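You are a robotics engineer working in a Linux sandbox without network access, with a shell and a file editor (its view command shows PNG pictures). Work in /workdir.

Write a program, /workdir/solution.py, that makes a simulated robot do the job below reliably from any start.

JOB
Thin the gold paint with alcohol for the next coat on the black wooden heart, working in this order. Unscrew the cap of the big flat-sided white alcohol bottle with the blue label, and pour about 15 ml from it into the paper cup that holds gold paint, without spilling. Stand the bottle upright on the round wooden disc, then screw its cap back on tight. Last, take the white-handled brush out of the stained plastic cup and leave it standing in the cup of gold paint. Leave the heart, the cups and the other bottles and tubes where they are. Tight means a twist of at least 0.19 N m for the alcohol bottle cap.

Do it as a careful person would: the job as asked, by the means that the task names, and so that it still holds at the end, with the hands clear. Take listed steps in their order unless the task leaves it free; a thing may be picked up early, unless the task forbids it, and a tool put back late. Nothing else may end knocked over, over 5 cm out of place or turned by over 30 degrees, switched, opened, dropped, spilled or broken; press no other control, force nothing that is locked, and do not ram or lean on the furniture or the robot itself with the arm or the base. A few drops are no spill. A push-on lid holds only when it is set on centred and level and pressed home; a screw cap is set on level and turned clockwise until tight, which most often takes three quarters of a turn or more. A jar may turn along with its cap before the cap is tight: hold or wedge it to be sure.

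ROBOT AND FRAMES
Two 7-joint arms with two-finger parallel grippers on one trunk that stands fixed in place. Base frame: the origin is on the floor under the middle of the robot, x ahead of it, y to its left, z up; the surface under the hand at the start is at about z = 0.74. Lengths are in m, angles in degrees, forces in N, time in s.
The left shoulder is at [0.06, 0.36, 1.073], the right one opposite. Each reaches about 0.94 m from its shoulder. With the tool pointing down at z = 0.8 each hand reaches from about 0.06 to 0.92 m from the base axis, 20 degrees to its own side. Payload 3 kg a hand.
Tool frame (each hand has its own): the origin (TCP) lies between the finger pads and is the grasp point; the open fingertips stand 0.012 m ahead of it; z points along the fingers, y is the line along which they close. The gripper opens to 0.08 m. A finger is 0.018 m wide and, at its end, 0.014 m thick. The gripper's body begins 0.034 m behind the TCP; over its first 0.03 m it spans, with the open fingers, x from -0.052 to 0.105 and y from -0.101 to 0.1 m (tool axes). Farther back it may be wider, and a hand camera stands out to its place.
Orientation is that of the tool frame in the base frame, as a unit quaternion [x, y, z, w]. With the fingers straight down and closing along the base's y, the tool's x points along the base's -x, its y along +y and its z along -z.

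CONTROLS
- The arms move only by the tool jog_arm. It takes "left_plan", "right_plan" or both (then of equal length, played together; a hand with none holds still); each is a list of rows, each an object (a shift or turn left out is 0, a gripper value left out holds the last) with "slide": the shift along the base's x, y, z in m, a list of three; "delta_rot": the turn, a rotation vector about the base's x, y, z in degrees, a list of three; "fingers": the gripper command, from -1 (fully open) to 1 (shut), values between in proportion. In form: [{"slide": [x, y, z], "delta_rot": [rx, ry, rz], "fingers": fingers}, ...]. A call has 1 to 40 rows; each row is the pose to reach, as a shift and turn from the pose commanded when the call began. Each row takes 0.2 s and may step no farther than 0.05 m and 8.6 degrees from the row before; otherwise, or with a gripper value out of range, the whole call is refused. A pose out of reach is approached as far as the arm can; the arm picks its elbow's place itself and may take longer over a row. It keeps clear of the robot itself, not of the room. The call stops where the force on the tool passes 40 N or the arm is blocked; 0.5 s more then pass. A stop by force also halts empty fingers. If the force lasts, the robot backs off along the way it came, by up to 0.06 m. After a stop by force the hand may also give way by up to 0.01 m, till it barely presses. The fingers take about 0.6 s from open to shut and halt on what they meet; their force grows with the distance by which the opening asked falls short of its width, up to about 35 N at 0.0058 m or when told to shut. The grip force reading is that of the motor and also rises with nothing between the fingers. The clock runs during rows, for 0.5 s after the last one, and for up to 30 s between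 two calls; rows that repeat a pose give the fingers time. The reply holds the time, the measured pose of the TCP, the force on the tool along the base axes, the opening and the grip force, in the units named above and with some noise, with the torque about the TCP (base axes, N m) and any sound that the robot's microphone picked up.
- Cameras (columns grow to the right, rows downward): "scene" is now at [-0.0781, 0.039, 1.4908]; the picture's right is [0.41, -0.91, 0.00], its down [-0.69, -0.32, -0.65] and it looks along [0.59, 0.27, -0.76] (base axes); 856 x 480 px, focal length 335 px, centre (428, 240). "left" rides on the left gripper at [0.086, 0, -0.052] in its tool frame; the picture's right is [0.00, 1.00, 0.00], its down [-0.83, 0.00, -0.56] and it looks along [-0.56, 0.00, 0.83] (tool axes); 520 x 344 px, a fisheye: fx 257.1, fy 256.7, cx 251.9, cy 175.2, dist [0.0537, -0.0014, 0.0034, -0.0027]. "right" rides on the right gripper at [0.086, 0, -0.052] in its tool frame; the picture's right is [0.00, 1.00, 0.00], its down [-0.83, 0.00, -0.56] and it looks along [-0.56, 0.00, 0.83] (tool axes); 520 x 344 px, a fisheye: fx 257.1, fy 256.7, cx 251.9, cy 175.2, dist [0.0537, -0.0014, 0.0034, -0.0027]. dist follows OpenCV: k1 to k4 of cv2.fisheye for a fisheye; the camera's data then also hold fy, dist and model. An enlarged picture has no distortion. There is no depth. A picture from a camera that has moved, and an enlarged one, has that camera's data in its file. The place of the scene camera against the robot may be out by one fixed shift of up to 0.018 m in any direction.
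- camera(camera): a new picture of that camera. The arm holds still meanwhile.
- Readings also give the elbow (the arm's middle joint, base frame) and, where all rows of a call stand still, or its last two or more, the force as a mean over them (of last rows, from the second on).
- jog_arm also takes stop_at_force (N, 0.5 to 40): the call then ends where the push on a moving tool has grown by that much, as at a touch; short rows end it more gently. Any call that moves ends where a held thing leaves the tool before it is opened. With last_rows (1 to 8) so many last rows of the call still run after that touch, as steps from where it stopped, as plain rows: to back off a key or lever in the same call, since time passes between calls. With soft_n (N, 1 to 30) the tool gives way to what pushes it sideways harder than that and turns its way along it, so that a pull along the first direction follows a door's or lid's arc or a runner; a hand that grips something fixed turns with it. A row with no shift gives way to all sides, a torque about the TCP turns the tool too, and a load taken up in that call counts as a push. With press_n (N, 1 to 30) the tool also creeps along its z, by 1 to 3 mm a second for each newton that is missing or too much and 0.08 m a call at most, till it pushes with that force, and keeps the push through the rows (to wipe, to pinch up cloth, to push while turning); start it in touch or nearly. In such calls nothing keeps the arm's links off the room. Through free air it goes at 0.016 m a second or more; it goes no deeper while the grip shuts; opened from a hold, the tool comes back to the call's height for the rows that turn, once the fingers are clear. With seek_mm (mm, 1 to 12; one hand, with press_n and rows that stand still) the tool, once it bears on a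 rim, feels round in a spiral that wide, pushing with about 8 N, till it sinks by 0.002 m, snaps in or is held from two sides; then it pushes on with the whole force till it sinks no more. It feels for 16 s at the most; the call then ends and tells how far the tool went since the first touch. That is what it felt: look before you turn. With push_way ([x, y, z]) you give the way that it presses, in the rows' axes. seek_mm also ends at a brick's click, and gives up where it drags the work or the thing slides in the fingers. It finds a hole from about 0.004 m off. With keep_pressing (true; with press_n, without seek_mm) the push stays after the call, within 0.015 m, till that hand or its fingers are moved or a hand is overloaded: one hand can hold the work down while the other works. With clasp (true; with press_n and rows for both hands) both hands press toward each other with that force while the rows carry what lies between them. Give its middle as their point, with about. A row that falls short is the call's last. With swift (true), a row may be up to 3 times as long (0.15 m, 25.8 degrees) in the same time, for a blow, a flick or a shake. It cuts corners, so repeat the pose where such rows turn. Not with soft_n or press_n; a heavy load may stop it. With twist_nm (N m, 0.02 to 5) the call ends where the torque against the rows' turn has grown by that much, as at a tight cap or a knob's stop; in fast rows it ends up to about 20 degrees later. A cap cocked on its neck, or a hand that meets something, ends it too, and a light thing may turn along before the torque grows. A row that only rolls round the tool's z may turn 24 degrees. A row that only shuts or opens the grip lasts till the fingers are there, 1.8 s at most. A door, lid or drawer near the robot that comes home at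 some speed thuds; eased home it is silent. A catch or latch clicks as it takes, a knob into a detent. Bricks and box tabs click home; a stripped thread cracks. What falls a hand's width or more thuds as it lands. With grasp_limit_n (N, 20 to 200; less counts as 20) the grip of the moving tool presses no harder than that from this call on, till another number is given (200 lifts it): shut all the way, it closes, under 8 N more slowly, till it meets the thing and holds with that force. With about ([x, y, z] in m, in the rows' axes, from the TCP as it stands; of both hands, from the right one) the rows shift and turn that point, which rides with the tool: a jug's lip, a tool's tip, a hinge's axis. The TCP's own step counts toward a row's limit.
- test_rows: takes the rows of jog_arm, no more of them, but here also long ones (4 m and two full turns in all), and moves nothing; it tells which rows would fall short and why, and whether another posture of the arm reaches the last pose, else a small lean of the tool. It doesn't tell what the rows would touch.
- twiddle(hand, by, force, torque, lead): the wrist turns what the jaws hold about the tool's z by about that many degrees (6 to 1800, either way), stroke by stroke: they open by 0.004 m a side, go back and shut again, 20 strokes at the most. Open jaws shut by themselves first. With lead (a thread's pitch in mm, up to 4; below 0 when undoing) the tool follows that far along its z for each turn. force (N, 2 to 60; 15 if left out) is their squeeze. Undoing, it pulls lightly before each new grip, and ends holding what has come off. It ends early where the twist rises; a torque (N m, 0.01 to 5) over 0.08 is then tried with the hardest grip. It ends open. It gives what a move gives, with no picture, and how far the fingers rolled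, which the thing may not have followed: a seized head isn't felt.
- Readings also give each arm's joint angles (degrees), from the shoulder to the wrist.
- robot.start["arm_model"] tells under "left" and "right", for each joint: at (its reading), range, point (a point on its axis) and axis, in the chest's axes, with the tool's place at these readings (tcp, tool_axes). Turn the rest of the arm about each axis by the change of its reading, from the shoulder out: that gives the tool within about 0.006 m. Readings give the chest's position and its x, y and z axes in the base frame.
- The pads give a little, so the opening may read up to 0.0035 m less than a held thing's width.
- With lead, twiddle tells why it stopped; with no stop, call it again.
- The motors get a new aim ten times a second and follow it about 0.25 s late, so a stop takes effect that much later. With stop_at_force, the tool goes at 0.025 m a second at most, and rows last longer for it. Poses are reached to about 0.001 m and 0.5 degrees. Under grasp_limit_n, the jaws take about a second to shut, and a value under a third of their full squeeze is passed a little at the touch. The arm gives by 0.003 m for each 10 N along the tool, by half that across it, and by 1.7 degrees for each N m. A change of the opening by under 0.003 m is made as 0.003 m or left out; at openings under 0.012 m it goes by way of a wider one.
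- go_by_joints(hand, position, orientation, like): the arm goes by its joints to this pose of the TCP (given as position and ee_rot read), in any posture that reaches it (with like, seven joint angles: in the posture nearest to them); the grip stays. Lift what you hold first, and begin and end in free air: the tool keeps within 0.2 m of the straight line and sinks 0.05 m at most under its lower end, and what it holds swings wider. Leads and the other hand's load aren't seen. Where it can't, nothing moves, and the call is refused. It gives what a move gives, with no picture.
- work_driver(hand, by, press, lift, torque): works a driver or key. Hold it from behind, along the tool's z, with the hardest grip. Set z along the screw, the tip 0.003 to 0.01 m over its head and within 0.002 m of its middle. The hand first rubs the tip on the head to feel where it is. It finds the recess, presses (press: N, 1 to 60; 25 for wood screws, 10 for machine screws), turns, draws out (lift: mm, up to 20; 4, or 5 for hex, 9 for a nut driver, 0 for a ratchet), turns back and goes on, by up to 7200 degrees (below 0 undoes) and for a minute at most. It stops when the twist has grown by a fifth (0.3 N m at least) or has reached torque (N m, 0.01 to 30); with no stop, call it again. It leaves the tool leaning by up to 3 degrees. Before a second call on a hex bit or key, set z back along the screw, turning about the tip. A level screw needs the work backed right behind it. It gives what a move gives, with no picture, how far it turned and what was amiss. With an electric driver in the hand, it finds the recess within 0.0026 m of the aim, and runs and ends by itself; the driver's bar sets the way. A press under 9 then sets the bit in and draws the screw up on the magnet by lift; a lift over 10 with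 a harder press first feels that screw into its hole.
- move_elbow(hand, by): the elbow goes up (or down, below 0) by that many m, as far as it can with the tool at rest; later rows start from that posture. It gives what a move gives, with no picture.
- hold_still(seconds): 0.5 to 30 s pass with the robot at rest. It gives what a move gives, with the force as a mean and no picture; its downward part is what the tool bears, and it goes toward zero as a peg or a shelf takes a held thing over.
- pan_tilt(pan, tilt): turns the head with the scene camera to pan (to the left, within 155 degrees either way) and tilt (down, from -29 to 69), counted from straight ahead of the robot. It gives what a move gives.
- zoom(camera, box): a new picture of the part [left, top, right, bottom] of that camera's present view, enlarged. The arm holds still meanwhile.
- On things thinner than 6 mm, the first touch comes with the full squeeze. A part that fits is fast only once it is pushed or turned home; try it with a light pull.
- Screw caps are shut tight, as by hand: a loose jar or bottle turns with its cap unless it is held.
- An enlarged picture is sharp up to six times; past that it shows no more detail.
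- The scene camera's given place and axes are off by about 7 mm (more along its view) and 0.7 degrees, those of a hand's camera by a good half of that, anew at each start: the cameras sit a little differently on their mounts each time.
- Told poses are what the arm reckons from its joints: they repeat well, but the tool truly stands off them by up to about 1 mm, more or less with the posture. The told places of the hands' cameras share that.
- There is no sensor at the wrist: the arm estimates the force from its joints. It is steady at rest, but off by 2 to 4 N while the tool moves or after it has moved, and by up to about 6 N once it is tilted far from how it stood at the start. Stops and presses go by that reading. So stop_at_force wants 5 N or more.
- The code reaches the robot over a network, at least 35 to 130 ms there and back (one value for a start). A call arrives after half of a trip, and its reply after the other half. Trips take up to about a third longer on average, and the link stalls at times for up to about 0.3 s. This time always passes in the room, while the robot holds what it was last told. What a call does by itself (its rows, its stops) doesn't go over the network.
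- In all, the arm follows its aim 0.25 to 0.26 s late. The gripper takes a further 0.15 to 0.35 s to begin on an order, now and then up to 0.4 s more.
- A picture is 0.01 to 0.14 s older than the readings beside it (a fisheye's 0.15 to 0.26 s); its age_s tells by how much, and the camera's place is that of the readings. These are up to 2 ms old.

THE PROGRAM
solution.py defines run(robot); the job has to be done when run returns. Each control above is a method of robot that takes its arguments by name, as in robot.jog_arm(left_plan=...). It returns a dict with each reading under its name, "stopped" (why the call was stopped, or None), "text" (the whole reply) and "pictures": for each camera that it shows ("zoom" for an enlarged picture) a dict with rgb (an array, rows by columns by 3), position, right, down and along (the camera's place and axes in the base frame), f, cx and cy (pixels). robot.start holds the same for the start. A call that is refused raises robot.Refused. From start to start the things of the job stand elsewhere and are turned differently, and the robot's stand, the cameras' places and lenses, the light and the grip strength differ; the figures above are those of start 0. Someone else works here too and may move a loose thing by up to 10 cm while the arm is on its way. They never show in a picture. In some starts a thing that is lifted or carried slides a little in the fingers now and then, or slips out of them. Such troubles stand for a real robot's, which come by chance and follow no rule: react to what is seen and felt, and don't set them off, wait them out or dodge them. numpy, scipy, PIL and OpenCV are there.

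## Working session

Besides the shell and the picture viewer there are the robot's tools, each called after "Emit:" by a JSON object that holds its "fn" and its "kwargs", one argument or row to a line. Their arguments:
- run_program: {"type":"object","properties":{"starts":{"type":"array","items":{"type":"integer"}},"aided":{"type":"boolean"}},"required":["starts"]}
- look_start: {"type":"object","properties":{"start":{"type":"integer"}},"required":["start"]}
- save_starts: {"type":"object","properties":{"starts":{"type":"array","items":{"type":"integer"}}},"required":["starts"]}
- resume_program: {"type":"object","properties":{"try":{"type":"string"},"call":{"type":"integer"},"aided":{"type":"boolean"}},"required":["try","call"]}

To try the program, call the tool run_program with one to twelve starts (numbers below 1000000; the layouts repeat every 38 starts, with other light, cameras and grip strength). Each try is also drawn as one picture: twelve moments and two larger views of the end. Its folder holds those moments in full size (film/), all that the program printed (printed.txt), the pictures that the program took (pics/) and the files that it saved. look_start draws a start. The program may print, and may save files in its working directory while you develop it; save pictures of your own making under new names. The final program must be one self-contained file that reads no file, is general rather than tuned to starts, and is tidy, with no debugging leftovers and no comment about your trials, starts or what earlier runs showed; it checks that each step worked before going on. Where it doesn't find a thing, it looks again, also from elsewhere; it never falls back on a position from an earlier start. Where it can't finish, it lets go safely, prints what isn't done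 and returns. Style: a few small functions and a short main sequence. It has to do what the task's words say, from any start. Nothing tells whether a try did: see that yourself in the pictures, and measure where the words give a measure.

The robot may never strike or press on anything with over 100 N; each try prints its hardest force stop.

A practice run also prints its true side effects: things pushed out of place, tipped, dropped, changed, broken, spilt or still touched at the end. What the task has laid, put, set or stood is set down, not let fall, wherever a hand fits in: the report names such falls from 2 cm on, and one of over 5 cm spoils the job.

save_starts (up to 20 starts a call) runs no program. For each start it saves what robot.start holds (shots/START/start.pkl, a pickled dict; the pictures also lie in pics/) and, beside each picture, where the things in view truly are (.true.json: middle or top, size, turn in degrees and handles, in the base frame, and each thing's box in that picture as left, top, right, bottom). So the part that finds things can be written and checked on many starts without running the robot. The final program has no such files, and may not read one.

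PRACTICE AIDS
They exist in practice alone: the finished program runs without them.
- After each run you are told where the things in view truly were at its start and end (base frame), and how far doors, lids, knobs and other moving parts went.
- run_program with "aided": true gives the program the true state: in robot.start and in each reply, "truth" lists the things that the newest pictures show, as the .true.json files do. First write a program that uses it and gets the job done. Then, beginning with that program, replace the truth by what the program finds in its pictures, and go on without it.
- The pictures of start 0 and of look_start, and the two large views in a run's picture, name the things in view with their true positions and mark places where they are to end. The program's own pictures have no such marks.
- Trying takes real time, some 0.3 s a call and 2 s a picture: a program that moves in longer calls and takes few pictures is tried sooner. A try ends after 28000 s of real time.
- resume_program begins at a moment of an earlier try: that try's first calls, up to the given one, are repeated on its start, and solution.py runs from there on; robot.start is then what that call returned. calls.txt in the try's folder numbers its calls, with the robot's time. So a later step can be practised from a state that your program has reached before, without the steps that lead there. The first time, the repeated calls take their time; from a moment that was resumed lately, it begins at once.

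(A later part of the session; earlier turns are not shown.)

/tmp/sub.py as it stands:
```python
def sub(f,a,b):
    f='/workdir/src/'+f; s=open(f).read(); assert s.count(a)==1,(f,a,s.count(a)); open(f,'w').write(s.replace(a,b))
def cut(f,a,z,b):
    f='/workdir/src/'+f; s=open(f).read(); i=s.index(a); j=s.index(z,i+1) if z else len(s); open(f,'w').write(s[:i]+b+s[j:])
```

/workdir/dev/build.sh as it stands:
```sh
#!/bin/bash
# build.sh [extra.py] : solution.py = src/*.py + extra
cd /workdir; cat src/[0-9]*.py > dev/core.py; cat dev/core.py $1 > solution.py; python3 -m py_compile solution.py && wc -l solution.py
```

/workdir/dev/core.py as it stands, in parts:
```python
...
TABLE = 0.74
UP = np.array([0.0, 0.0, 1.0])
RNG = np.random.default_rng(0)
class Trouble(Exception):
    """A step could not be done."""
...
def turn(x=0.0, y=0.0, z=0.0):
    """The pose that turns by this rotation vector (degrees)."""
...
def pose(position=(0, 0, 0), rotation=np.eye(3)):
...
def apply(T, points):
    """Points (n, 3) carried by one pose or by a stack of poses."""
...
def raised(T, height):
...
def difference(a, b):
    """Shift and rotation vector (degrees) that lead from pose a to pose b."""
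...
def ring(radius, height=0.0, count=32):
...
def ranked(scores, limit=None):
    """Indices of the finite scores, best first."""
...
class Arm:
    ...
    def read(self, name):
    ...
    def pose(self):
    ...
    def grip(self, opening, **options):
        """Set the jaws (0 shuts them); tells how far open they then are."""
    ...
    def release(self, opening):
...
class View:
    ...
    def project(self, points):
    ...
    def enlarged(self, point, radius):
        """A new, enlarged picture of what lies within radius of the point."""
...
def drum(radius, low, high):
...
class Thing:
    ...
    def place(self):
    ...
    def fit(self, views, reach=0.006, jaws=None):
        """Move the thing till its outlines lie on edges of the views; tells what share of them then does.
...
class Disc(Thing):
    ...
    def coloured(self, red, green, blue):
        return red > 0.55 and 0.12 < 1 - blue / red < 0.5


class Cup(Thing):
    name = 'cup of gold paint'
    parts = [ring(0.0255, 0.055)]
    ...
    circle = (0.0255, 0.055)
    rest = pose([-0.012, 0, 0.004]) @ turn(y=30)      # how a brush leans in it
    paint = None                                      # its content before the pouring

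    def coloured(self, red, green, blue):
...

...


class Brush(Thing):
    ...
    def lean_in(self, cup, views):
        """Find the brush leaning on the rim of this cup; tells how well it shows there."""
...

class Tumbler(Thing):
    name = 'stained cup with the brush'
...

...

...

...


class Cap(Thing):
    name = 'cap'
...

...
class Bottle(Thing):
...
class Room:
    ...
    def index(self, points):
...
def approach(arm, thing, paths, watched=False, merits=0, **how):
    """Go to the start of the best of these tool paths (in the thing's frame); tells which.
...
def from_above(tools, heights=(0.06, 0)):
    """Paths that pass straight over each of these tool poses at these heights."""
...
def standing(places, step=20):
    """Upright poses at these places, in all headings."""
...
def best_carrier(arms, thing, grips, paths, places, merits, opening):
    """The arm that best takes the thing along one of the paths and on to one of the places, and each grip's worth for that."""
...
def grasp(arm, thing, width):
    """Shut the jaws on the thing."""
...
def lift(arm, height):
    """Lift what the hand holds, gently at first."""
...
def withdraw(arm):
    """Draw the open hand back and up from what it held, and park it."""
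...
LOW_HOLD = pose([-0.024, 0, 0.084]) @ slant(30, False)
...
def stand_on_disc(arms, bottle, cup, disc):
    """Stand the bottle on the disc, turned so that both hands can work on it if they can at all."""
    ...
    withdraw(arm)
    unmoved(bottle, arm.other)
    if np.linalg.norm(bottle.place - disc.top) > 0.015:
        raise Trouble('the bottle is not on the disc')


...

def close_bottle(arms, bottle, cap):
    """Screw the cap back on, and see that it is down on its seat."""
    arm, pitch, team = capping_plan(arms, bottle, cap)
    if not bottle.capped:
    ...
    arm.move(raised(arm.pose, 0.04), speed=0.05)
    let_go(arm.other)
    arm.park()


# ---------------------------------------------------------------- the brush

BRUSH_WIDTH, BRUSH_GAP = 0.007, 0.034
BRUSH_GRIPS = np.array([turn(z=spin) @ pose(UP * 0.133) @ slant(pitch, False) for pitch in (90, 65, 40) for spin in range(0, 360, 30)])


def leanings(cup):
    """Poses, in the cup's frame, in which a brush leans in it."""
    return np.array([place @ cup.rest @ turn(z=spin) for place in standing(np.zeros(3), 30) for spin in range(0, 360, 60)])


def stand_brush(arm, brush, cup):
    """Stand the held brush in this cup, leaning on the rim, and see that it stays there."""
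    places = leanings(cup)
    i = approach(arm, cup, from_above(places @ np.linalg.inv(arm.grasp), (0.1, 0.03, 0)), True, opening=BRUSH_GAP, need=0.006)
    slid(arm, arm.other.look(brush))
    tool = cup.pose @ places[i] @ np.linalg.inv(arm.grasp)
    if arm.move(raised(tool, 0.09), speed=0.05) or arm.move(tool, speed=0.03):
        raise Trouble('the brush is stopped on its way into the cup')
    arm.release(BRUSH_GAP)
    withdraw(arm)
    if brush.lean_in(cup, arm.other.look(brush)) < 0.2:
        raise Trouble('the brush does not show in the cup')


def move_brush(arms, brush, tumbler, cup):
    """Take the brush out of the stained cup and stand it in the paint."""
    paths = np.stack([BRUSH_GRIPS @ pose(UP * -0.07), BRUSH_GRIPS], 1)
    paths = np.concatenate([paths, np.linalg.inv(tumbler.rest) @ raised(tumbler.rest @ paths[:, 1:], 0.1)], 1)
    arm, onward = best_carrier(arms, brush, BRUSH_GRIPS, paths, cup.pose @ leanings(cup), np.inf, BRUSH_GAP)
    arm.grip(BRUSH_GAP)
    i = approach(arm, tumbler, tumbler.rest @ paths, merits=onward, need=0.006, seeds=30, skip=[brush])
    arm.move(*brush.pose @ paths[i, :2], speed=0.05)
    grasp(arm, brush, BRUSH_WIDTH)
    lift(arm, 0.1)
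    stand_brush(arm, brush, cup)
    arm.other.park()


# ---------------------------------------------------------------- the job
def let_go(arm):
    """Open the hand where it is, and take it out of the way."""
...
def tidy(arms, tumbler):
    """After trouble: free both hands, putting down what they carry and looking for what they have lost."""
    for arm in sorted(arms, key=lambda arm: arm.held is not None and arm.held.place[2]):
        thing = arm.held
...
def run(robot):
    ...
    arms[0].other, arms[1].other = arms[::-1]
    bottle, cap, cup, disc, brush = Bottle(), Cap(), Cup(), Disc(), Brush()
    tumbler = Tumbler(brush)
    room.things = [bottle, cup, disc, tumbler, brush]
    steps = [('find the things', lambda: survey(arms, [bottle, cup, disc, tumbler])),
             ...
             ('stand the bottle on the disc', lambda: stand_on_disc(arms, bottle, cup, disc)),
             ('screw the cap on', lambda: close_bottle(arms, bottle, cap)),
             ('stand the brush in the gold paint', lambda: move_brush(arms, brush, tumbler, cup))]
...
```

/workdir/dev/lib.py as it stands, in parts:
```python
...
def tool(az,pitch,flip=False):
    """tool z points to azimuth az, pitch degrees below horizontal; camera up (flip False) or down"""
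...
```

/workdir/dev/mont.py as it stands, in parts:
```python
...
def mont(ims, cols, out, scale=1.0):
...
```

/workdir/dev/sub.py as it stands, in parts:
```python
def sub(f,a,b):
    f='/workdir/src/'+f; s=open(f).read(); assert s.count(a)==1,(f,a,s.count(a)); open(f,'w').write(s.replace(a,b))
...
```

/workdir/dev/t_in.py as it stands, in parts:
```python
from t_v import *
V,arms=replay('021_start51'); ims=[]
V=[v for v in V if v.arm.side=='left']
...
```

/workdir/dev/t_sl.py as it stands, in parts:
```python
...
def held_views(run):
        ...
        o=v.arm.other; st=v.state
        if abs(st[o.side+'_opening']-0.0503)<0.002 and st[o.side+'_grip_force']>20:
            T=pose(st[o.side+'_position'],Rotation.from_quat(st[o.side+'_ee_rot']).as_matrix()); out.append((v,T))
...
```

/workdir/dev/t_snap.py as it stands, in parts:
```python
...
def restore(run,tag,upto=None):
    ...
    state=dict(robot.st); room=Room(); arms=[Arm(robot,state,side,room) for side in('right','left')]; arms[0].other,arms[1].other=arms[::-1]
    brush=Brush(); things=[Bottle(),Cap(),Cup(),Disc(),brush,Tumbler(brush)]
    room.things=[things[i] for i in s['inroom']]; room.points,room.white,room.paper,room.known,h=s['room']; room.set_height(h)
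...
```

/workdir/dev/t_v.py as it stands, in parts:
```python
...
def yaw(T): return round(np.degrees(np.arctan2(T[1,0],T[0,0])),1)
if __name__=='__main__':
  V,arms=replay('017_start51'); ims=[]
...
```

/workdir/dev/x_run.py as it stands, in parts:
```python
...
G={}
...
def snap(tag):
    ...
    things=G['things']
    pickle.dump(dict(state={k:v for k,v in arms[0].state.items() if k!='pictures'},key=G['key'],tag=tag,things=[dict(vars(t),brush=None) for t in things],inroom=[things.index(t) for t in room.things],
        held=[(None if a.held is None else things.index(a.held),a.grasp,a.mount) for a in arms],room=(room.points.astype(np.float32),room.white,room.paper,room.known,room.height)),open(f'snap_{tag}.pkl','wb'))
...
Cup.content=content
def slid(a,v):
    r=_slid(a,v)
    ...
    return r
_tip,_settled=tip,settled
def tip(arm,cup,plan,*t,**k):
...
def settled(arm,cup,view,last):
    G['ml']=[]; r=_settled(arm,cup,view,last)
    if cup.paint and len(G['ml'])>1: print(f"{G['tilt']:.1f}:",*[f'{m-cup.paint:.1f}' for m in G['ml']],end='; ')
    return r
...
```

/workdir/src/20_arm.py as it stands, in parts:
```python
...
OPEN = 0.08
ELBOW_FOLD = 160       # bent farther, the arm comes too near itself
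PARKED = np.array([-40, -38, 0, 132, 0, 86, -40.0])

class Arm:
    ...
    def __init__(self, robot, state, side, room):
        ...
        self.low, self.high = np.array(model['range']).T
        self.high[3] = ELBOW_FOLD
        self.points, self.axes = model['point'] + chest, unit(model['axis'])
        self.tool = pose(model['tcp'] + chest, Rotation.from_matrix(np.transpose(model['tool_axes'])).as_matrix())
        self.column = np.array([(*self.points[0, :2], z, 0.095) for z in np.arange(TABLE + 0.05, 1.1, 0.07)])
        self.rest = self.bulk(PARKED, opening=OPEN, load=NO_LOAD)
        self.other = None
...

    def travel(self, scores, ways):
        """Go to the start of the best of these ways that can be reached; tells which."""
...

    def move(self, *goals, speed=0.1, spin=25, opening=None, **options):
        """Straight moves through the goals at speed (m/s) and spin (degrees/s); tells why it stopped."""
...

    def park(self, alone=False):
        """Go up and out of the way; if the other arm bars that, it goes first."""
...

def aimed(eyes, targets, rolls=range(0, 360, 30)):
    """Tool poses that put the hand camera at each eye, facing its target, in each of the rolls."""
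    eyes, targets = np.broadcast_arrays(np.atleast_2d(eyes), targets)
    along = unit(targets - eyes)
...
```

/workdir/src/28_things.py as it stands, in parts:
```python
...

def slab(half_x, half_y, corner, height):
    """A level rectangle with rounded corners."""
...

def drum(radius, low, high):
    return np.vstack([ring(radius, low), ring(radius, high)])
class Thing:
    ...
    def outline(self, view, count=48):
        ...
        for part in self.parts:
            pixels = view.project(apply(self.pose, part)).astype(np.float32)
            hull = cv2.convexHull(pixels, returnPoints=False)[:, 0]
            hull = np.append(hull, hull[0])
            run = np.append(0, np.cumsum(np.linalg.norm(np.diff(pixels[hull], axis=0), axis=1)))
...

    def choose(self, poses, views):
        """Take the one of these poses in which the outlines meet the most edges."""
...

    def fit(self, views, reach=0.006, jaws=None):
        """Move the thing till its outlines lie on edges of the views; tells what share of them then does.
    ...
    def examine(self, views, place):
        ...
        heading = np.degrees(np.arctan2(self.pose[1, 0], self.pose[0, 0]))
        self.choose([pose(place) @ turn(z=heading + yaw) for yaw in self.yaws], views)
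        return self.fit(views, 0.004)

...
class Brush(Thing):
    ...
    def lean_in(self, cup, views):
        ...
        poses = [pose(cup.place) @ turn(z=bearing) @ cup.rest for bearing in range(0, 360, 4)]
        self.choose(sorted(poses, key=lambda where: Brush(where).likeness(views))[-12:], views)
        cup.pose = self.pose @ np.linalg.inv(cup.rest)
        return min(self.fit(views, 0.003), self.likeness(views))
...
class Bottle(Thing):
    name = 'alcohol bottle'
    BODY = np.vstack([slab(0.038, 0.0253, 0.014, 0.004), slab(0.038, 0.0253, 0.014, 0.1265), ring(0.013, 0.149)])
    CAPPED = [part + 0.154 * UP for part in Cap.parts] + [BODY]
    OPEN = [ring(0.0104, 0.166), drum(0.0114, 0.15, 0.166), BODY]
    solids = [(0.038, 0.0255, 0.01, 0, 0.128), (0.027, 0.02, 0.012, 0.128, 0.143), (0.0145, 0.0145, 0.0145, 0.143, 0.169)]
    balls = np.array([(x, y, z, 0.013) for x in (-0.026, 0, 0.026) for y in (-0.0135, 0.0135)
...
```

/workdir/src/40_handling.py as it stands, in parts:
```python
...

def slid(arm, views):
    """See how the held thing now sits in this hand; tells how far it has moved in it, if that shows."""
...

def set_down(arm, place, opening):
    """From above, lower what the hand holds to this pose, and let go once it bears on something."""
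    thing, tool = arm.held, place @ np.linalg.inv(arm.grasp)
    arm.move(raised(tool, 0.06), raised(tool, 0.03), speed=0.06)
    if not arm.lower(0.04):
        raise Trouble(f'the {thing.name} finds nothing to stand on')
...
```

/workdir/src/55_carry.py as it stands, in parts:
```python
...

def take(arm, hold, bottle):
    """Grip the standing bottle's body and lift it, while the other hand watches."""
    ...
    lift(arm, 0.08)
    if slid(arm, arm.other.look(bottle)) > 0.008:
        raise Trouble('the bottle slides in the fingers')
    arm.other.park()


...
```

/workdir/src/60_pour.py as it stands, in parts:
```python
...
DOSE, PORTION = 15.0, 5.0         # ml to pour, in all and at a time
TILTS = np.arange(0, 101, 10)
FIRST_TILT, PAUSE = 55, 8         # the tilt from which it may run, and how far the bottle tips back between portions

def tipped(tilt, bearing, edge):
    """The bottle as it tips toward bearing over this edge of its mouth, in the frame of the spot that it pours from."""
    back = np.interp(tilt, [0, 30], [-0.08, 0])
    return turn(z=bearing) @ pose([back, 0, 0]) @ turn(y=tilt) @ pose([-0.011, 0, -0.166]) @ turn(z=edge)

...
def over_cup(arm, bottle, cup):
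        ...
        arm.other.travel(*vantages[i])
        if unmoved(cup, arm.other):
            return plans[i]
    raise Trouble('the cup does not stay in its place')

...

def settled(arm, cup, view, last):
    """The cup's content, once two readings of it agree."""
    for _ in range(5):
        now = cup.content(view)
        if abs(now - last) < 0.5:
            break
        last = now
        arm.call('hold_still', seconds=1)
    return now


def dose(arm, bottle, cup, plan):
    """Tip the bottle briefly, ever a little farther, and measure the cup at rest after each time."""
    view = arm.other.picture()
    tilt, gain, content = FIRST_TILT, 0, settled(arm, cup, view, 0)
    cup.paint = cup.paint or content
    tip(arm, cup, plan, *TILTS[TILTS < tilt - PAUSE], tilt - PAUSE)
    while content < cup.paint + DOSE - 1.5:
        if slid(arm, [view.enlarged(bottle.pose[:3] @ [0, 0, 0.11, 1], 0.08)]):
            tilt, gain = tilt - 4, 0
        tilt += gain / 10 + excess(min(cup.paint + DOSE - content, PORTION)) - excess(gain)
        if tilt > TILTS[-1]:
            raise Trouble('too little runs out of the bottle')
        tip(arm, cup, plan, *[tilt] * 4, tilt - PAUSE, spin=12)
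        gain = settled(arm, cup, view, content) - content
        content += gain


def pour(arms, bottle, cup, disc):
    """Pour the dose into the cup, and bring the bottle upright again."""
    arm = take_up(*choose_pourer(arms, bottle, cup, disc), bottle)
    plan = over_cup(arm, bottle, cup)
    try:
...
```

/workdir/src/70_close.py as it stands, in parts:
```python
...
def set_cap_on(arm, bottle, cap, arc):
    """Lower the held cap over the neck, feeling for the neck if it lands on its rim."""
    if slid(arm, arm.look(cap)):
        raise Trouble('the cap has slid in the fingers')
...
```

View /tmp/m.png

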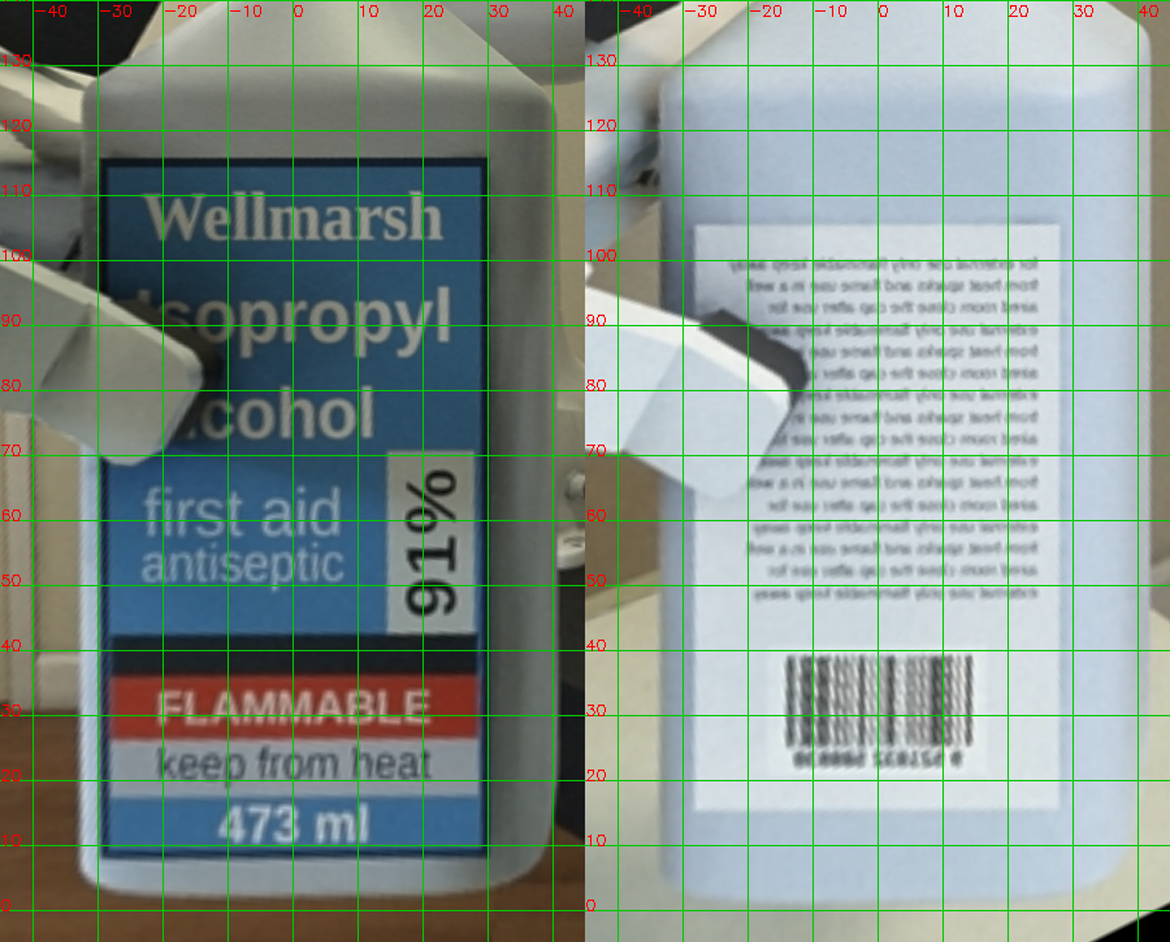

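```bash
cd /workdir; cat > /tmp/e1.py <<'EOF'
from sub import *
sub('/workdir/src/28_things.py','''            pixels = view.project(apply(self.pose, part)).astype(np.float32)
            hull = cv2.convexHull(pixels, returnPoints=False)[:, 0]
''','''            pixels, local = view.project(apply(self.pose, part)), apply(np.linalg.inv(view.pose) @ self.pose, part)
            hull = cv2.convexHull(np.float32(local[:, :2] / np.maximum(local[:, 2:], 0.01)), returnPoints=False)[:, 0]
''')
EOF
/tmp/py /tmp/e1.py; dev/build.sh; cat > dev/t_own.py <<'EOF'
from t_v import *
def own(run):
    V,arms=replay(run)
    return [v for v in V if v.lens is not None and abs(v.state[v.arm.side+'_opening']-0.0503)<0.003 and v.state[v.arm.side+'_grip_force']>20]
class B2(Bottle):
    LAB=[np.array([(x,y,z) for x in(-0.029,0.029) for z in(0.012,0.111)]) for y in(-0.0257,0.0257)]
    @property
    def parts(s): return s.OPEN+s.LAB
if __name__=='__main__':
  ims=[]
  for v in own('025_start51')[:1]+own('021_start51')[:1]:
    b=B2(v.tool@np.linalg.inv(LOW_HOLD)); b.capped=False
    ims.append(overlay(v,b,800,half=170))
  mont(ims,2,'/tmp/m.png')
EOF
/tmp/py t_own.py
```

```text
1634 solution.pyTraceback (most recent call last):
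  File "/tmp/e1.py", line 2, in <module>
    sub('/workdir/src/28_things.py','''            pixels = view.project(apply(self.pose, part)).astype(np.float32)
    ~~~^^^^^^^^^^^^^^^^^^^^^^^^^^^^^^^^^^^^^^^^^^^^^^^^^^^^^^^^^^^^^^^^^^^^^^^^^^^^^^^^^^^^^^^^^^^^^^^^^^^^^^^^^^^^
                hull = cv2.convexHull(pixels, returnPoints=False)[:, 0]
                ^^^^^^^^^^^^^^^^^^^^^^^^^^^^^^^^^^^^^^^^^^^^^^^^^^^^^^^
    ''','''            pixels, local = view.project(apply(self.pose, part)), apply(np.linalg.inv(view.pose) @ self.pose, part)
    ^^^^^^^^^^^^^^^^^^^^^^^^^^^^^^^^^^^^^^^^^^^^^^^^^^^^^^^^^^^^^^^^^^^^^^^^^^^^^^^^^^^^^^^^^^^^^^^^^^^^^^^^^^^^^^^^^^^^^^^^^^
                hull = cv2.convexHull(np.float32(local[:, :2] / np.maximum(local[:, 2:], 0.01)), returnPoints=False)[:, 0]
                ^^^^^^^^^^^^^^^^^^^^^^^^^^^^^^^^^^^^^^^^^^^^^^^^^^^^^^^^^^^^^^^^^^^^^^^^^^^^^^^^^^^^^^^^^^^^^^^^^^^^^^^^^^
    ''')
    ^^^^
  File "/tmp/sub.py", line 2, in sub
    f='/workdir/src/'+f; s=open(f).read(); assert s.count(a)==1,(f,a,s.count(a)); open(f,'w').write(s.replace(a,b))
                           ~~~~^^^
FileNotFoundError: [Errno 2] No such file or directory: '/workdir/src//workdir/src/28_things.py'
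```

View /tmp/m.png

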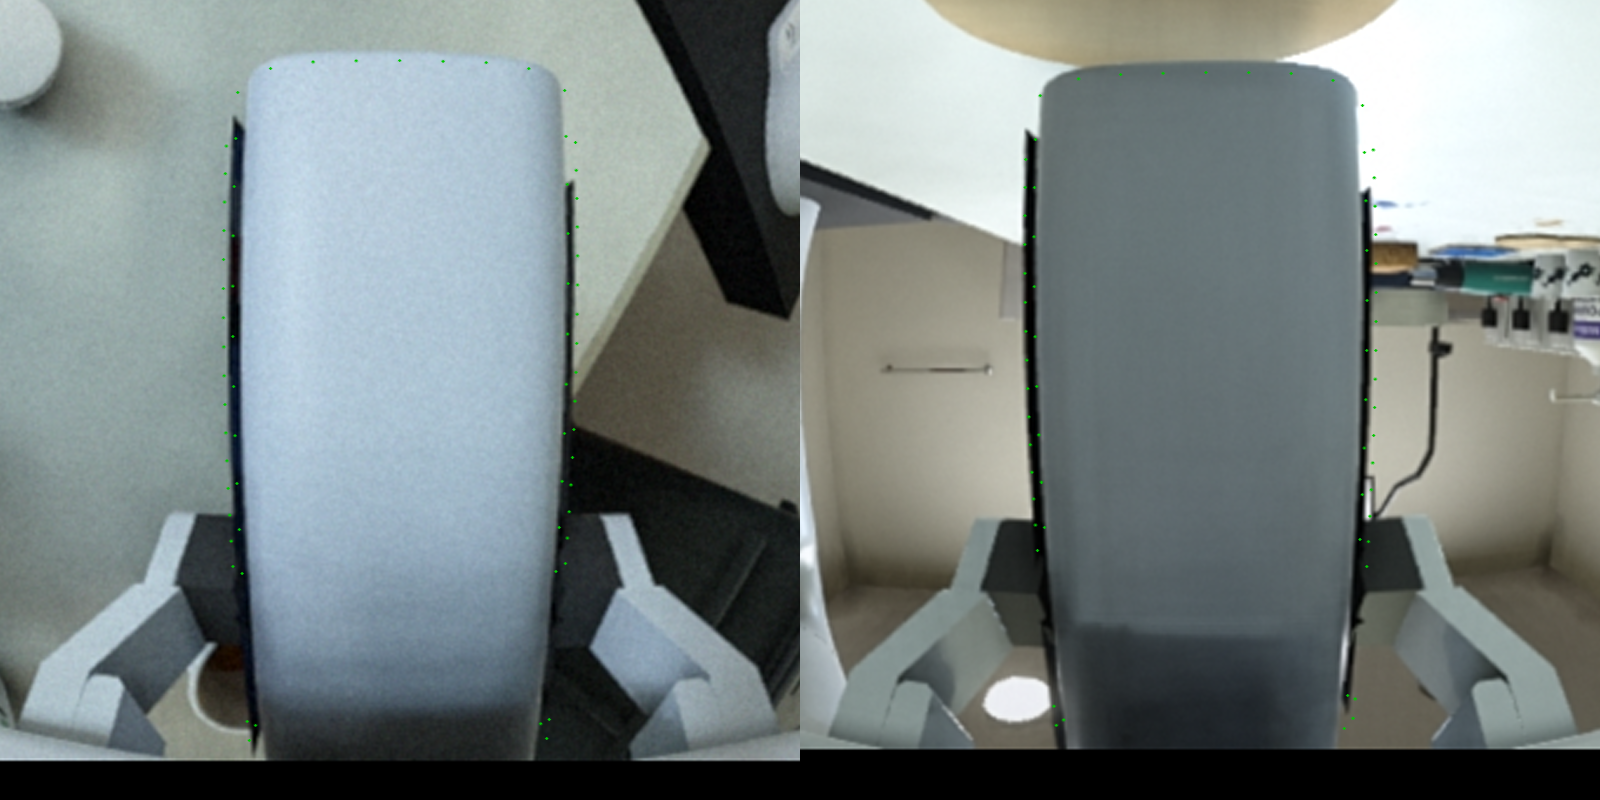

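```bash
cd /workdir; sed -i 's#/workdir/src/28#28#' /tmp/e1.py; /tmp/py /tmp/e1.py; dev/build.sh; cat > dev/t_shape.py <<'EOF'
from t_own import *
from t_sl import held_views
def sup(hx,hy,n,z):
    r=ring(1,0,48); return np.sign(r)*np.abs(r)**(2/n)*[hx,hy,0]+z*UP
def make(hx,hy,n,z0,z1,ly,tap):
    class B(Bottle):
        parts=[ring(0.0104,0.166),drum(0.0114,0.15,0.166),np.vstack([sup(hx-tap,hy-tap,n,z0),sup(hx,hy,n,z1),ring(0.013,0.149)])]+[np.array([(x,y,z) for x in(-0.029,0.029) for z in(0.012,0.111)]) for y in(-ly,ly)]
    return B
D=[(v,v.tool) for v in own('025_start51')[:2]+own('021_start51')[:2]]
W=[]
for r in('38','55','51'):
    H=[(v,T) for v,T in held_views('024_start'+r) if v.lens is None and v.state['clock']>280]
    W+=[H[0],H[len(H)//2],H[-2]]
def score(p,data,free):
    out=[]
    for v,T in data:
        b=make(*p)(T@np.linalg.inv(LOW_HOLD)); b.free=free; p0=b.pose.copy(); s=b.fit([v],0.002); out.append((s,*(apply(np.linalg.inv(p0),b.place[None])[0]*1000),difference(p0,b.pose)[1]@p0[:3,1]))
    return np.array(out)
np.set_printoptions(precision=2,suppress=True,linewidth=170)
for n in(3.5,4,4.5,5,6):
  for z0 in (0.002,0.004):
    p=(0.038,0.0255,n,z0,0.1265,0.0257,0); a=score(p,D,(0,1,2,4)); w=score(p,W,(0,1,2))
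    print(n,z0,'own',a.mean(0),'x',a[:,1],'watch',w[:,0].mean().round(3))
EOF
/tmp/py t_shape.py
```

```text
1634 solution.py
3.5 0.002 own [ 0.69  1.99 -0.18  0.2  -0.7 ] x [2.6  2.8  1.18 1.39] watch 0.661
3.5 0.004 own [ 0.69  2.04 -0.16 -1.82 -0.72] x [2.77 2.84 1.16 1.38] watch 0.686
4 0.002 own [ 0.7   1.51 -0.28  0.02 -0.14] x [2.16 2.57 0.65 0.65] watch 0.673
4 0.004 own [ 0.68  1.09 -0.07 -1.69 -0.24] x [0.13 2.59 0.75 0.88] watch 0.696
4.5 0.002 own [ 0.78  1.97 -0.2   0.33 -0.87] x [2.61 2.71 1.2  1.35] watch 0.697
4.5 0.004 own [ 0.79  1.93 -0.18 -1.6  -0.86] x [2.57 2.81 1.06 1.26] watch 0.711
5 0.002 own [ 0.9   2.01 -0.1   0.3  -0.69] x [2.69 2.78 1.24 1.32] watch 0.69
5 0.004 own [ 0.92  2.   -0.09 -1.7  -0.69] x [2.64 2.84 1.25 1.28] watch 0.698
6 0.002 own [ 0.71  2.5  -0.22  0.2  -0.74] x [2.87 3.29 1.86 2.  ] watch 0.658
6 0.004 own [ 0.71  2.46 -0.21 -1.83 -0.64] x [2.82 2.68 2.12 2.19] watch 0.659
```

```bash
cd /workdir; cat > dev/t_shape2.py <<'EOF'
exec(open('t_shape.py').read().split('for n in(3.5')[0])
def make(hx,hy,n,z0,z1,ly,c,zc,nk):
    class B(Bottle):
        parts=[ring(0.0104,0.166),drum(0.0114,0.15,0.166),np.vstack([sup(hx-c,hy-c,n,zc),sup(hx,hy,n,z0),sup(hx,hy,n,z1),ring(0.013,nk)])]+[np.array([(x,y,z) for x in(-0.029,0.029) for z in(0.012,0.111)]) for y in(-ly,ly)]
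    return B
base=[0.038,0.0255,5,0.005,0.1265,0.0257,0.002,0.001,0.149]
for k,vals in((0,(0.038,0.0375)),(1,(0.025,0.0252)),(3,(0.004,0.007)),(4,(0.1255,0.128)),(5,(0.0255,0.026)),(6,(0.001,0.004)),(7,(0,0.002)),(8,(0.148,0.150))):
  for x in vals:
    p=list(base); p[k]=x; a=score(p,D,(0,1,2,4)); w=score(p,W,(0,1,2))
    print(k,x,'own',a.mean(0),'watch',w[:,0].mean().round(3),w[:,1:4].mean(0))
EOF
/tmp/py t_shape2.py
```

```text
0 0.038 own [ 0.89  1.89 -0.1   0.27 -0.59] watch 0.684 [ 0.53 -0.9  -0.5 ]
0 0.0375 own [ 0.84  1.86 -0.1   0.14 -0.72] watch 0.69 [-0.33 -0.86  0.85]
1 0.025 own [ 0.74  1.93 -0.25  0.38 -0.81] watch 0.695 [-0.24 -1.28  1.21]
1 0.0252 own [ 0.76  1.84 -0.14  0.42 -0.82] watch 0.699 [ 0.12 -1.07  1.34]
3 0.004 own [ 0.9   1.87 -0.09  0.27 -0.59] watch 0.698 [ 0.54 -0.96 -0.54]
3 0.007 own [ 0.85  2.01 -0.1   0.29 -0.71] watch 0.684 [ 0.68 -0.93 -0.39]
4 0.1255 own [ 0.89  1.91 -0.1   0.28 -0.62] watch 0.695 [-0.21 -1.07  0.61]
4 0.128 own [ 0.88  1.87 -0.1   0.28 -0.59] watch 0.685 [ 0.42 -0.29 -0.08]
5 0.0255 own [ 0.88  1.12 -0.11  0.34 -0.21] watch 0.685 [ 0.45 -0.98 -0.3 ]
5 0.026 own [ 0.77  2.81 -0.12  0.05 -0.88] watch 0.684 [-0.03 -0.99  0.39]
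6 0.001 own [ 0.89  1.76 -0.11  0.64 -0.39] watch 0.689 [ 0.57 -1.04 -0.54]
6 0.004 own [ 0.88  1.9  -0.09 -0.63 -0.59] watch 0.693 [ 0.51 -0.88 -0.68]
7 0 own [ 0.89  1.85 -0.09  1.3  -0.56] watch 0.689 [ 0.53 -0.94 -0.39]
7 0.002 own [ 0.9   1.85 -0.09 -0.74 -0.54] watch 0.693 [ 0.51 -0.88 -0.61]
8 0.148 own [ 0.89  1.89 -0.1   0.27 -0.59] watch 0.691 [ 0.55 -0.95 -0.54]
8 0.15 own [ 0.89  1.89 -0.1   0.27 -0.59] watch 0.685 [ 0.55 -0.94 -0.56]
```

```bash
cd /workdir; cat /tmp/sub.py; cat > /tmp/e2.py <<'EOF'
from sub import *
# --- shape
cut('28_things.py','def slab(','def drum(','''def slab(half_x, half_y, height):
    """A level oblong with rounded corners."""
    circle = ring(1, count=48)
    return np.sign(circle) * np.abs(circle) ** 0.4 * [half_x, half_y, 0] + height * UP


''')
sub('28_things.py','''    BODY = np.vstack([slab(0.038, 0.0253, 0.014, 0.004), slab(0.038, 0.0253, 0.014, 0.1265), ring(0.013, 0.149)])
    CAPPED = [part + 0.154 * UP for part in Cap.parts] + [BODY]
    OPEN = [ring(0.0104, 0.166), drum(0.0114, 0.15, 0.166), BODY]
''','''    BODY = np.vstack([slab(0.038, 0.0255, 0.002), slab(0.038, 0.0255, 0.1265), ring(0.013, 0.149)])
    LABELS = [np.array([(x, y, z) for x in (-0.029, 0.029) for z in (0.012, 0.111)]) for y in (-0.0255, 0.0255)]
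    CAPPED = [part + 0.154 * UP for part in Cap.parts] + [BODY]
    OPEN = [ring(0.0104, 0.166), drum(0.0114, 0.15, 0.166), BODY, *LABELS]
''')
# --- arm
sub('20_arm.py','''ELBOW_FOLD = 160       # bent farther, the arm comes too near itself
''','''ELBOW_FOLD, WRIST_FOLD = 160, 5       # bent farther, the arm comes too near itself
''')
sub('20_arm.py','''        self.high[3] = ELBOW_FOLD
''','''        self.high[3], self.low[5] = ELBOW_FOLD, WRIST_FOLD
''')
sub('20_arm.py','''        self.column = np.array([(*self.points[0, :2], z, 0.095) for z in np.arange(TABLE + 0.05, 1.1, 0.07)])
''','''        self.column = np.array([(*self.points[0, :2], z, 0.095) for z in np.arange(TABLE + 0.05, 1.1, 0.07)] + [(*chest, 0.07)])
''')
cut('20_arm.py','    def travel(','    def move(','''    def head_for(self, scores, goals):
        """Go to the best of these postures that can be reached; tells which, or None."""
        upright = self.pose[2, :3] if isinstance(self.held, Bottle) else None
        for i in ranked(scores, 8):
            route = self.route(goals[i], upright)
            if route is not None:
                with contextlib.suppress(self.robot.Refused):
                    self.follow(route, upright)
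                    return i
        return None

    def travel(self, scores, ways):
        """Go to the start of the best of these ways that can be reached; tells which."""
        i = self.head_for(scores, ways[:, 0])
        if i is None:
            raise Trouble(f'the {self.side} arm finds no clear way')
        return i

''')
cut('20_arm.py','    def park(','\n\ndef aimed(','''    def park(self):
        """Go up and out of the way; where the arms bar each other, they give way by turns."""
        for arm in (self, self.other) * 6:
            if np.abs(self.joints - PARKED).max() < 8:
                return
            if not isinstance(arm.held, Bottle):
                goals = np.clip(RNG.normal(arm.joints, 15, (300, 7)), arm.low + 8, arm.high - 8)
                goals[0] = PARKED
                arm.head_for(np.minimum(arm.clearance(goals), 0.06) - np.abs(goals - PARKED).mean(1) / 1000 + (np.arange(300) == 0), goals)
        raise Trouble(f'the {self.side} arm finds no way back')
''')
# --- slides
cut('40_handling.py','def slid(','def set_down(','''def slid(arm, *views):
    """See with its own camera, and in these views, how the held thing now sits in the hand; tells how far it has moved."""
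    thing, before, views = arm.held, arm.held.pose, [arm.picture(), *views]
    ends, held = np.outer([0, thing.circle[1]], UP), np.linalg.inv(arm.pose) @ before
    starts = [raised(arm.pose @ turn(y=pivot) @ held, -depth) for pivot in range(-15, 16, 3) for depth in np.arange(0, 0.04, 0.004)]
    fits = []
    for start in [before, *thing.likeliest(starts, views)[:5]]:
        thing.pose = start
        share = thing.fit(views, 0.003, arm.pose)
        shift = np.linalg.norm(apply(thing.pose, ends) - apply(before, ends), axis=1).max()
        fits.append((share - 2 * shift, shift, thing.pose))
    share, shift, thing.pose = max(fits, key=lambda fit: fit[0])
    if share < 0.3 or shift < 0.004:
        thing.pose, shift = before, 0.0
    arm.hold(thing)
    return shift


''')
cut('28_things.py','    def choose(','    def fit(','''    def likeliest(self, poses, views):
        """These poses in the order of how many edges the outlines meet in them."""
        def support(where):
            self.pose = where
            return np.concatenate([self.edges(view, 0.002)[3] for view in views] + [np.zeros(20)]).mean()
        return sorted(poses, key=support, reverse=True)

''')
sub('28_things.py','''        self.choose([pose(place) @ turn(z=heading + yaw) for yaw in self.yaws], views)
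''','''        self.pose = self.likeliest([pose(place) @ turn(z=heading + yaw) for yaw in self.yaws], views)[0]
''')
sub('28_things.py','''        self.choose(sorted(poses, key=lambda where: Brush(where).likeness(views))[-12:], views)
''','''        self.pose = self.likeliest(sorted(poses, key=lambda where: Brush(where).likeness(views))[-12:], views)[0]
''')
sub('40_handling.py','''    arm.move(raised(tool, 0.06), raised(tool, 0.03), speed=0.06)
    if not arm.lower(0.04):''','''    arm.move(raised(tool, 0.06), raised(tool, 0.04), speed=0.06)
    if not arm.lower(0.055):''')
sub('55_carry.py','''    if slid(arm, arm.other.look(bottle)) > 0.008:
        raise Trouble('the bottle slides in the fingers')
    arm.other.park()
''','''    check_hold(arm, *arm.other.look(bottle))
    arm.other.park()
''')
sub('55_carry.py','''def take(arm, hold, bottle):''','''def check_hold(arm, *views):
    """See that the fingers still have the bottle well below its shoulder; tells how far it has slid."""
    shift = slid(arm, *views)
    x, _, z = np.linalg.inv(arm.grasp)[:3, 3]
    if z > 0.114 or x < -0.031:
        raise Trouble('the bottle is sliding out of the fingers')
    return shift


def take(arm, hold, bottle):''')
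sub('55_carry.py','''    slid(arm, arm.other.look(bottle))
''','''    slid(arm, *arm.other.look(bottle))
''')
sub('70_close.py','''    if slid(arm, arm.look(cap)):''','''    if slid(arm, arm.look(cap)[1]):''')
# --- pour
sub('60_pour.py','''    back = np.interp(tilt, [0, 30], [-0.08, 0])
''','''    back = np.interp(tilt, [0, 30], [-0.08, -THROW])
''')
sub('60_pour.py','''TILTS = np.arange(0, 101, 10)
''','''THROW = 0.005                     # how far the stream flies ahead of the lip
TILTS = np.arange(0, 101, 10)
''')
sub('60_pour.py','''        if unmoved(cup, arm.other):
            return plans[i]
    raise Trouble('the cup does not stay in its place')''','''        if unmoved(cup, arm.other) and check_hold(arm, *arm.other.look(bottle)) < 0.008:
            return plans[i]
    raise Trouble('the cup or the bottle does not stay in its place')''')
cut('60_pour.py','def settled(','def pour(','''def settled(arm, cup, view, last):
    """The cup's content when its surface has had time to calm, and two readings of it agree."""
    for wait in (5, 2, 2, 2, 2):
        arm.call('hold_still', seconds=wait)
        now = cup.content(view)
        if abs(now - last) < 0.7:
            break
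        last = now
    return now


def dose(arm, bottle, cup, plan):
    """Tip the bottle briefly, ever a little farther, and measure the cup at rest after each time."""
    view = arm.other.picture()
    tilt, gain, content = FIRST_TILT, 0, settled(arm, cup, view, 0)
    cup.paint = cup.paint or content
    tip(arm, cup, plan, *TILTS[TILTS < tilt - PAUSE], tilt - PAUSE)
    while content < cup.paint + DOSE - 1.5:
        shift = check_hold(arm, view.enlarged(bottle.pose[:3] @ [0, 0, 0.11, 1], 0.08))
        if shift > 0.015:
            raise Trouble('the bottle has slid too far to go on pouring')
        if shift:
            tilt, gain = tilt - 3, 0
        tilt += gain / 10 + excess(min(cup.paint + DOSE - content, PORTION)) - excess(gain)
        if tilt > TILTS[-1]:
            raise Trouble('too little runs out of the bottle')
        tip(arm, cup, plan, *[tilt] * 4, tilt - PAUSE, spin=12)
        gain = max(settled(arm, cup, view, content) - content, 0)
        content += gain


''')
EOF
/tmp/py /tmp/e2.py; dev/build.sh; cat > dev/t_park.py <<'EOF'
from t_snap import *
import time,core
for k in range(4):
    arms,things=restore('024_start55',5,506); things[4].pose=things[2].pose@things[2].rest; t=time.time()
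    try: arms[0].park(); arms[1].park(); print('ok',arms[0].robot.n,round(time.time()-t,1))
    except Trouble as e: print(e)
EOF
/tmp/py t_park.py
```

```text
def sub(f,a,b):
    f='/workdir/src/'+f; s=open(f).read(); assert s.count(a)==1,(f,a,s.count(a)); open(f,'w').write(s.replace(a,b))
def cut(f,a,z,b):
    f='/workdir/src/'+f; s=open(f).read(); i=s.index(a); j=s.index(z,i+1) if z else len(s); open(f,'w').write(s[:i]+b+s[j:])
1658 solution.py
ok 10 5.7
ok 8 5.4
ok 21 0.8
ok 12 5.7
```

```bash
cd /workdir; cat > /tmp/e3.py <<'EOF'
from sub import *
sub('28_things.py','''class Cup(Thing):
    name = 'cup of gold paint\'''','''class Vessel(Thing):
    """A cup in which the brush may lean; its heading is then that of the brush."""
    rest = None          # the pose of the leaning brush
    brush = None

    def examine(self, views, place):
        share = super().examine(views, place)
        return min(share, self.brush.lean_in(self, views)) if self.brush else share


class Cup(Vessel):
    name = 'cup of gold paint\'''')
sub('28_things.py','''    rest = pose([-0.012, 0, 0.004]) @ turn(y=30)      # how a brush leans in it
    paint = None                                      # its content before the pouring
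''','''    rest = pose([-0.012, 0, 0.004]) @ turn(y=30)
    paint = None         # its content before the pouring
''')
cut('28_things.py','class Tumbler(','class Cap(','''class Tumbler(Vessel):
    name = 'stained cup with the brush'
    parts = [ring(0.0272, 0.061)]
    solids = [(0.028, 0.028, 0.028, 0, 0.062)]
    circle = (0.0272, 0.061)
    rest = pose([-0.014, 0, 0.0047]) @ turn(y=30)

    def coloured(self, red, green, blue):
        return 0.3 < red < 0.9 and 0.65 * red < green < 1.05 * red and blue > 0.9 * green


''')
sub('90_main.py','''    bottle, cap, cup, disc, brush = Bottle(), Cap(), Cup(), Disc(), Brush()
    tumbler = Tumbler(brush)
''','''    bottle, cap, cup, disc, brush, tumbler = Bottle(), Cap(), Cup(), Disc(), Brush(), Tumbler()
    tumbler.brush = brush
''')
sub('90_main.py','close_bottle(arms, bottle, cap))','close_bottle(arms, bottle, cap, cup, disc))')
sub('90_main.py','''    for arm in sorted(arms, key''','''    arms[0].call('hold_still', seconds=1)
    for arm in sorted(arms, key''')
cut('80_brush.py','def stand_brush(',None,'''def stand_brush(arm, brush, cup):
    """Stand the held brush in this cup, leaning on the rim."""
    places, cup.brush = leanings(cup), None
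    i = approach(arm, cup, from_above(places @ np.linalg.inv(arm.grasp), (0.1, 0.03, 0)), True, opening=BRUSH_GAP, need=0.006)
    slid(arm, *arm.other.look(brush))
    tool = cup.pose @ places[i] @ np.linalg.inv(arm.grasp)
    if arm.move(raised(tool, 0.09), speed=0.05) or arm.move(tool, speed=0.03):
        raise Trouble('the brush is stopped on its way into the cup')
    arm.release(BRUSH_GAP)
    cup.brush, cup.pose = brush, brush.pose @ turn(z=-60 * (i % 6)) @ np.linalg.inv(cup.rest)
    withdraw(arm)


def move_brush(arms, brush, tumbler, cup):
    """Take the brush out of the stained cup and stand it in the paint."""
    paths = np.stack([BRUSH_GRIPS @ pose(UP * -0.07), BRUSH_GRIPS], 1)
    paths = np.concatenate([paths, np.linalg.inv(tumbler.rest) @ raised(tumbler.rest @ paths[:, 1:], 0.1)], 1)
    arm, onward = best_carrier(arms, brush, BRUSH_GRIPS, paths, cup.pose @ leanings(cup), np.inf, BRUSH_GAP)
    if not cup.brush:
        arm.grip(BRUSH_GAP)
        i = approach(arm, tumbler, tumbler.rest @ paths, merits=onward, need=0.006, seeds=30, skip=[brush])
        arm.move(*brush.pose @ paths[i, :2], speed=0.05)
        grasp(arm, brush, BRUSH_WIDTH)
        lift(arm, 0.1)
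        stand_brush(arm, brush, cup)
    unmoved(cup, arm.other)
    arm.other.park()
''')
sub('80_brush.py','''def leanings(cup):
    """Poses, in the cup's frame, in which a brush leans in it."""
    return np.array([place @ cup.rest @ turn(z=spin) for place in standing(np.zeros(3), 30) for spin in range(0, 360, 60)])
''','''HEADINGS, SPINS = standing(np.zeros(3), 30), standing(np.zeros(3), 60)


def leanings(cup):
    """Poses, in the cup's frame, in which a brush leans in it."""
    return (HEADINGS[:, None] @ cup.rest @ SPINS).reshape(-1, 4, 4)
''')
sub('80_brush.py','''range(0, 360, 30)])


HEADINGS''','''range(0, 360, 30)])
HEADINGS''')
sub('80_brush.py','''brush, brush.pose @ turn(z=-60 * (i % 6)) @ np.linalg.inv(cup.rest)''','''brush, cup.pose @ HEADINGS[i // len(SPINS)]''')
sub('55_carry.py','''    unmoved(bottle, arm.other)
    if np.linalg.norm(bottle.place - disc.top) > 0.015:
        raise Trouble('the bottle is not on the disc')
''','''    unmoved(bottle, arm.other)
    if not disc.bears(bottle):
        raise Trouble('the bottle is not on the disc')
''')
sub('28_things.py','''        return red > 0.55 and 0.12 < 1 - blue / red < 0.5
''','''        return red > 0.55 and 0.12 < 1 - blue / red < 0.5

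    def bears(self, thing):
        return np.linalg.norm(thing.place - self.top) < 0.018
''')
sub('70_close.py','''def close_bottle(arms, bottle, cap):
    """Screw the cap back on, and see that it is down on its seat."""
''','''def close_bottle(arms, bottle, cap, cup, disc):
    """Screw the cap back on, and see that the bottle then still stands on the disc."""
    if not disc.bears(bottle):
        stand_on_disc(arms, bottle, cup, disc)
''')
sub('70_close.py','''    let_go(arm.other)
    arm.park()
''','''    let_go(arm.other)
    unmoved(bottle, arm)
    arm.park()
    if not disc.bears(bottle):
        raise Trouble('the bottle has come off the disc')
''')
EOF
/tmp/py /tmp/e3.py; sed -i 's/Tumbler(T\[.brush.\])/Tumbler(); T["tumbler"].brush=T["brush"]/' dev/world.py; sed -i 's/brush,Tumbler(brush)\]/brush,Tumbler()]; things[5].brush=brush/' dev/t_snap.py
python3 - <<'EOF'
s=open('/workdir/dev/x_run.py').read()
a=s.index('def slid(a,v):'); b=s.index('_tip,_settled')
s=s[:a]+'''NAMES={'alcohol bottle':('alcohol bottle',0.083),'cap':('alcohol bottle cap',0.0075),'brush':('art brush',0.08)}
def slid(a,*v):
    th=a.held; name,z=NAMES[th.name]; before=th.pose.copy(); G['robot'].truth.pop(name,None); g0=a.grasp.copy()
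    r=_slid(a,*v); t=G['robot'].truth.get(name)
    G.setdefault('slids',[]).append(dict(side=a.side,n=len(v),clock=a.state['clock'],before=before,after=th.pose,grasp=g0,name=th.name,truth=t)); pickle.dump(G['slids'],open('slids.pkl','wb'))
    e=[0,0]
    if t: e=[np.linalg.norm(T[:3]@[0,0,z,1]-t['centre'])*1000 for T in(before,th.pose)]
    if r or e[0]>4: print(f"slid {th.name[:5]} {r*1000:.0f} t={a.state['clock']:.0f}"+(f" err {e[0]:.0f}>{e[1]:.0f} tilt {np.degrees(np.arccos(th.pose[2,2].clip(-1,1)))-t['tilt']:.0f};" if t else ';'),end=' ')
    return r
'''+s[b:]
s=s.replace("if cup.paint and len(G['ml'])>1:","if cup.paint and (len(G['ml'])>1 or r>cup.paint+1):")
s=s.replace("things=[dict(vars(t),brush=None) for t in things]","things=[dict(vars(t),brush=None) for t in things]")
open('/workdir/dev/x_run.py','w').write(s)
EOF
dev/build.sh dev/x_run.py; python3 -m pyflakes dev/core.py 2>/dev/null | head
```

```text
1746 solution.py
```

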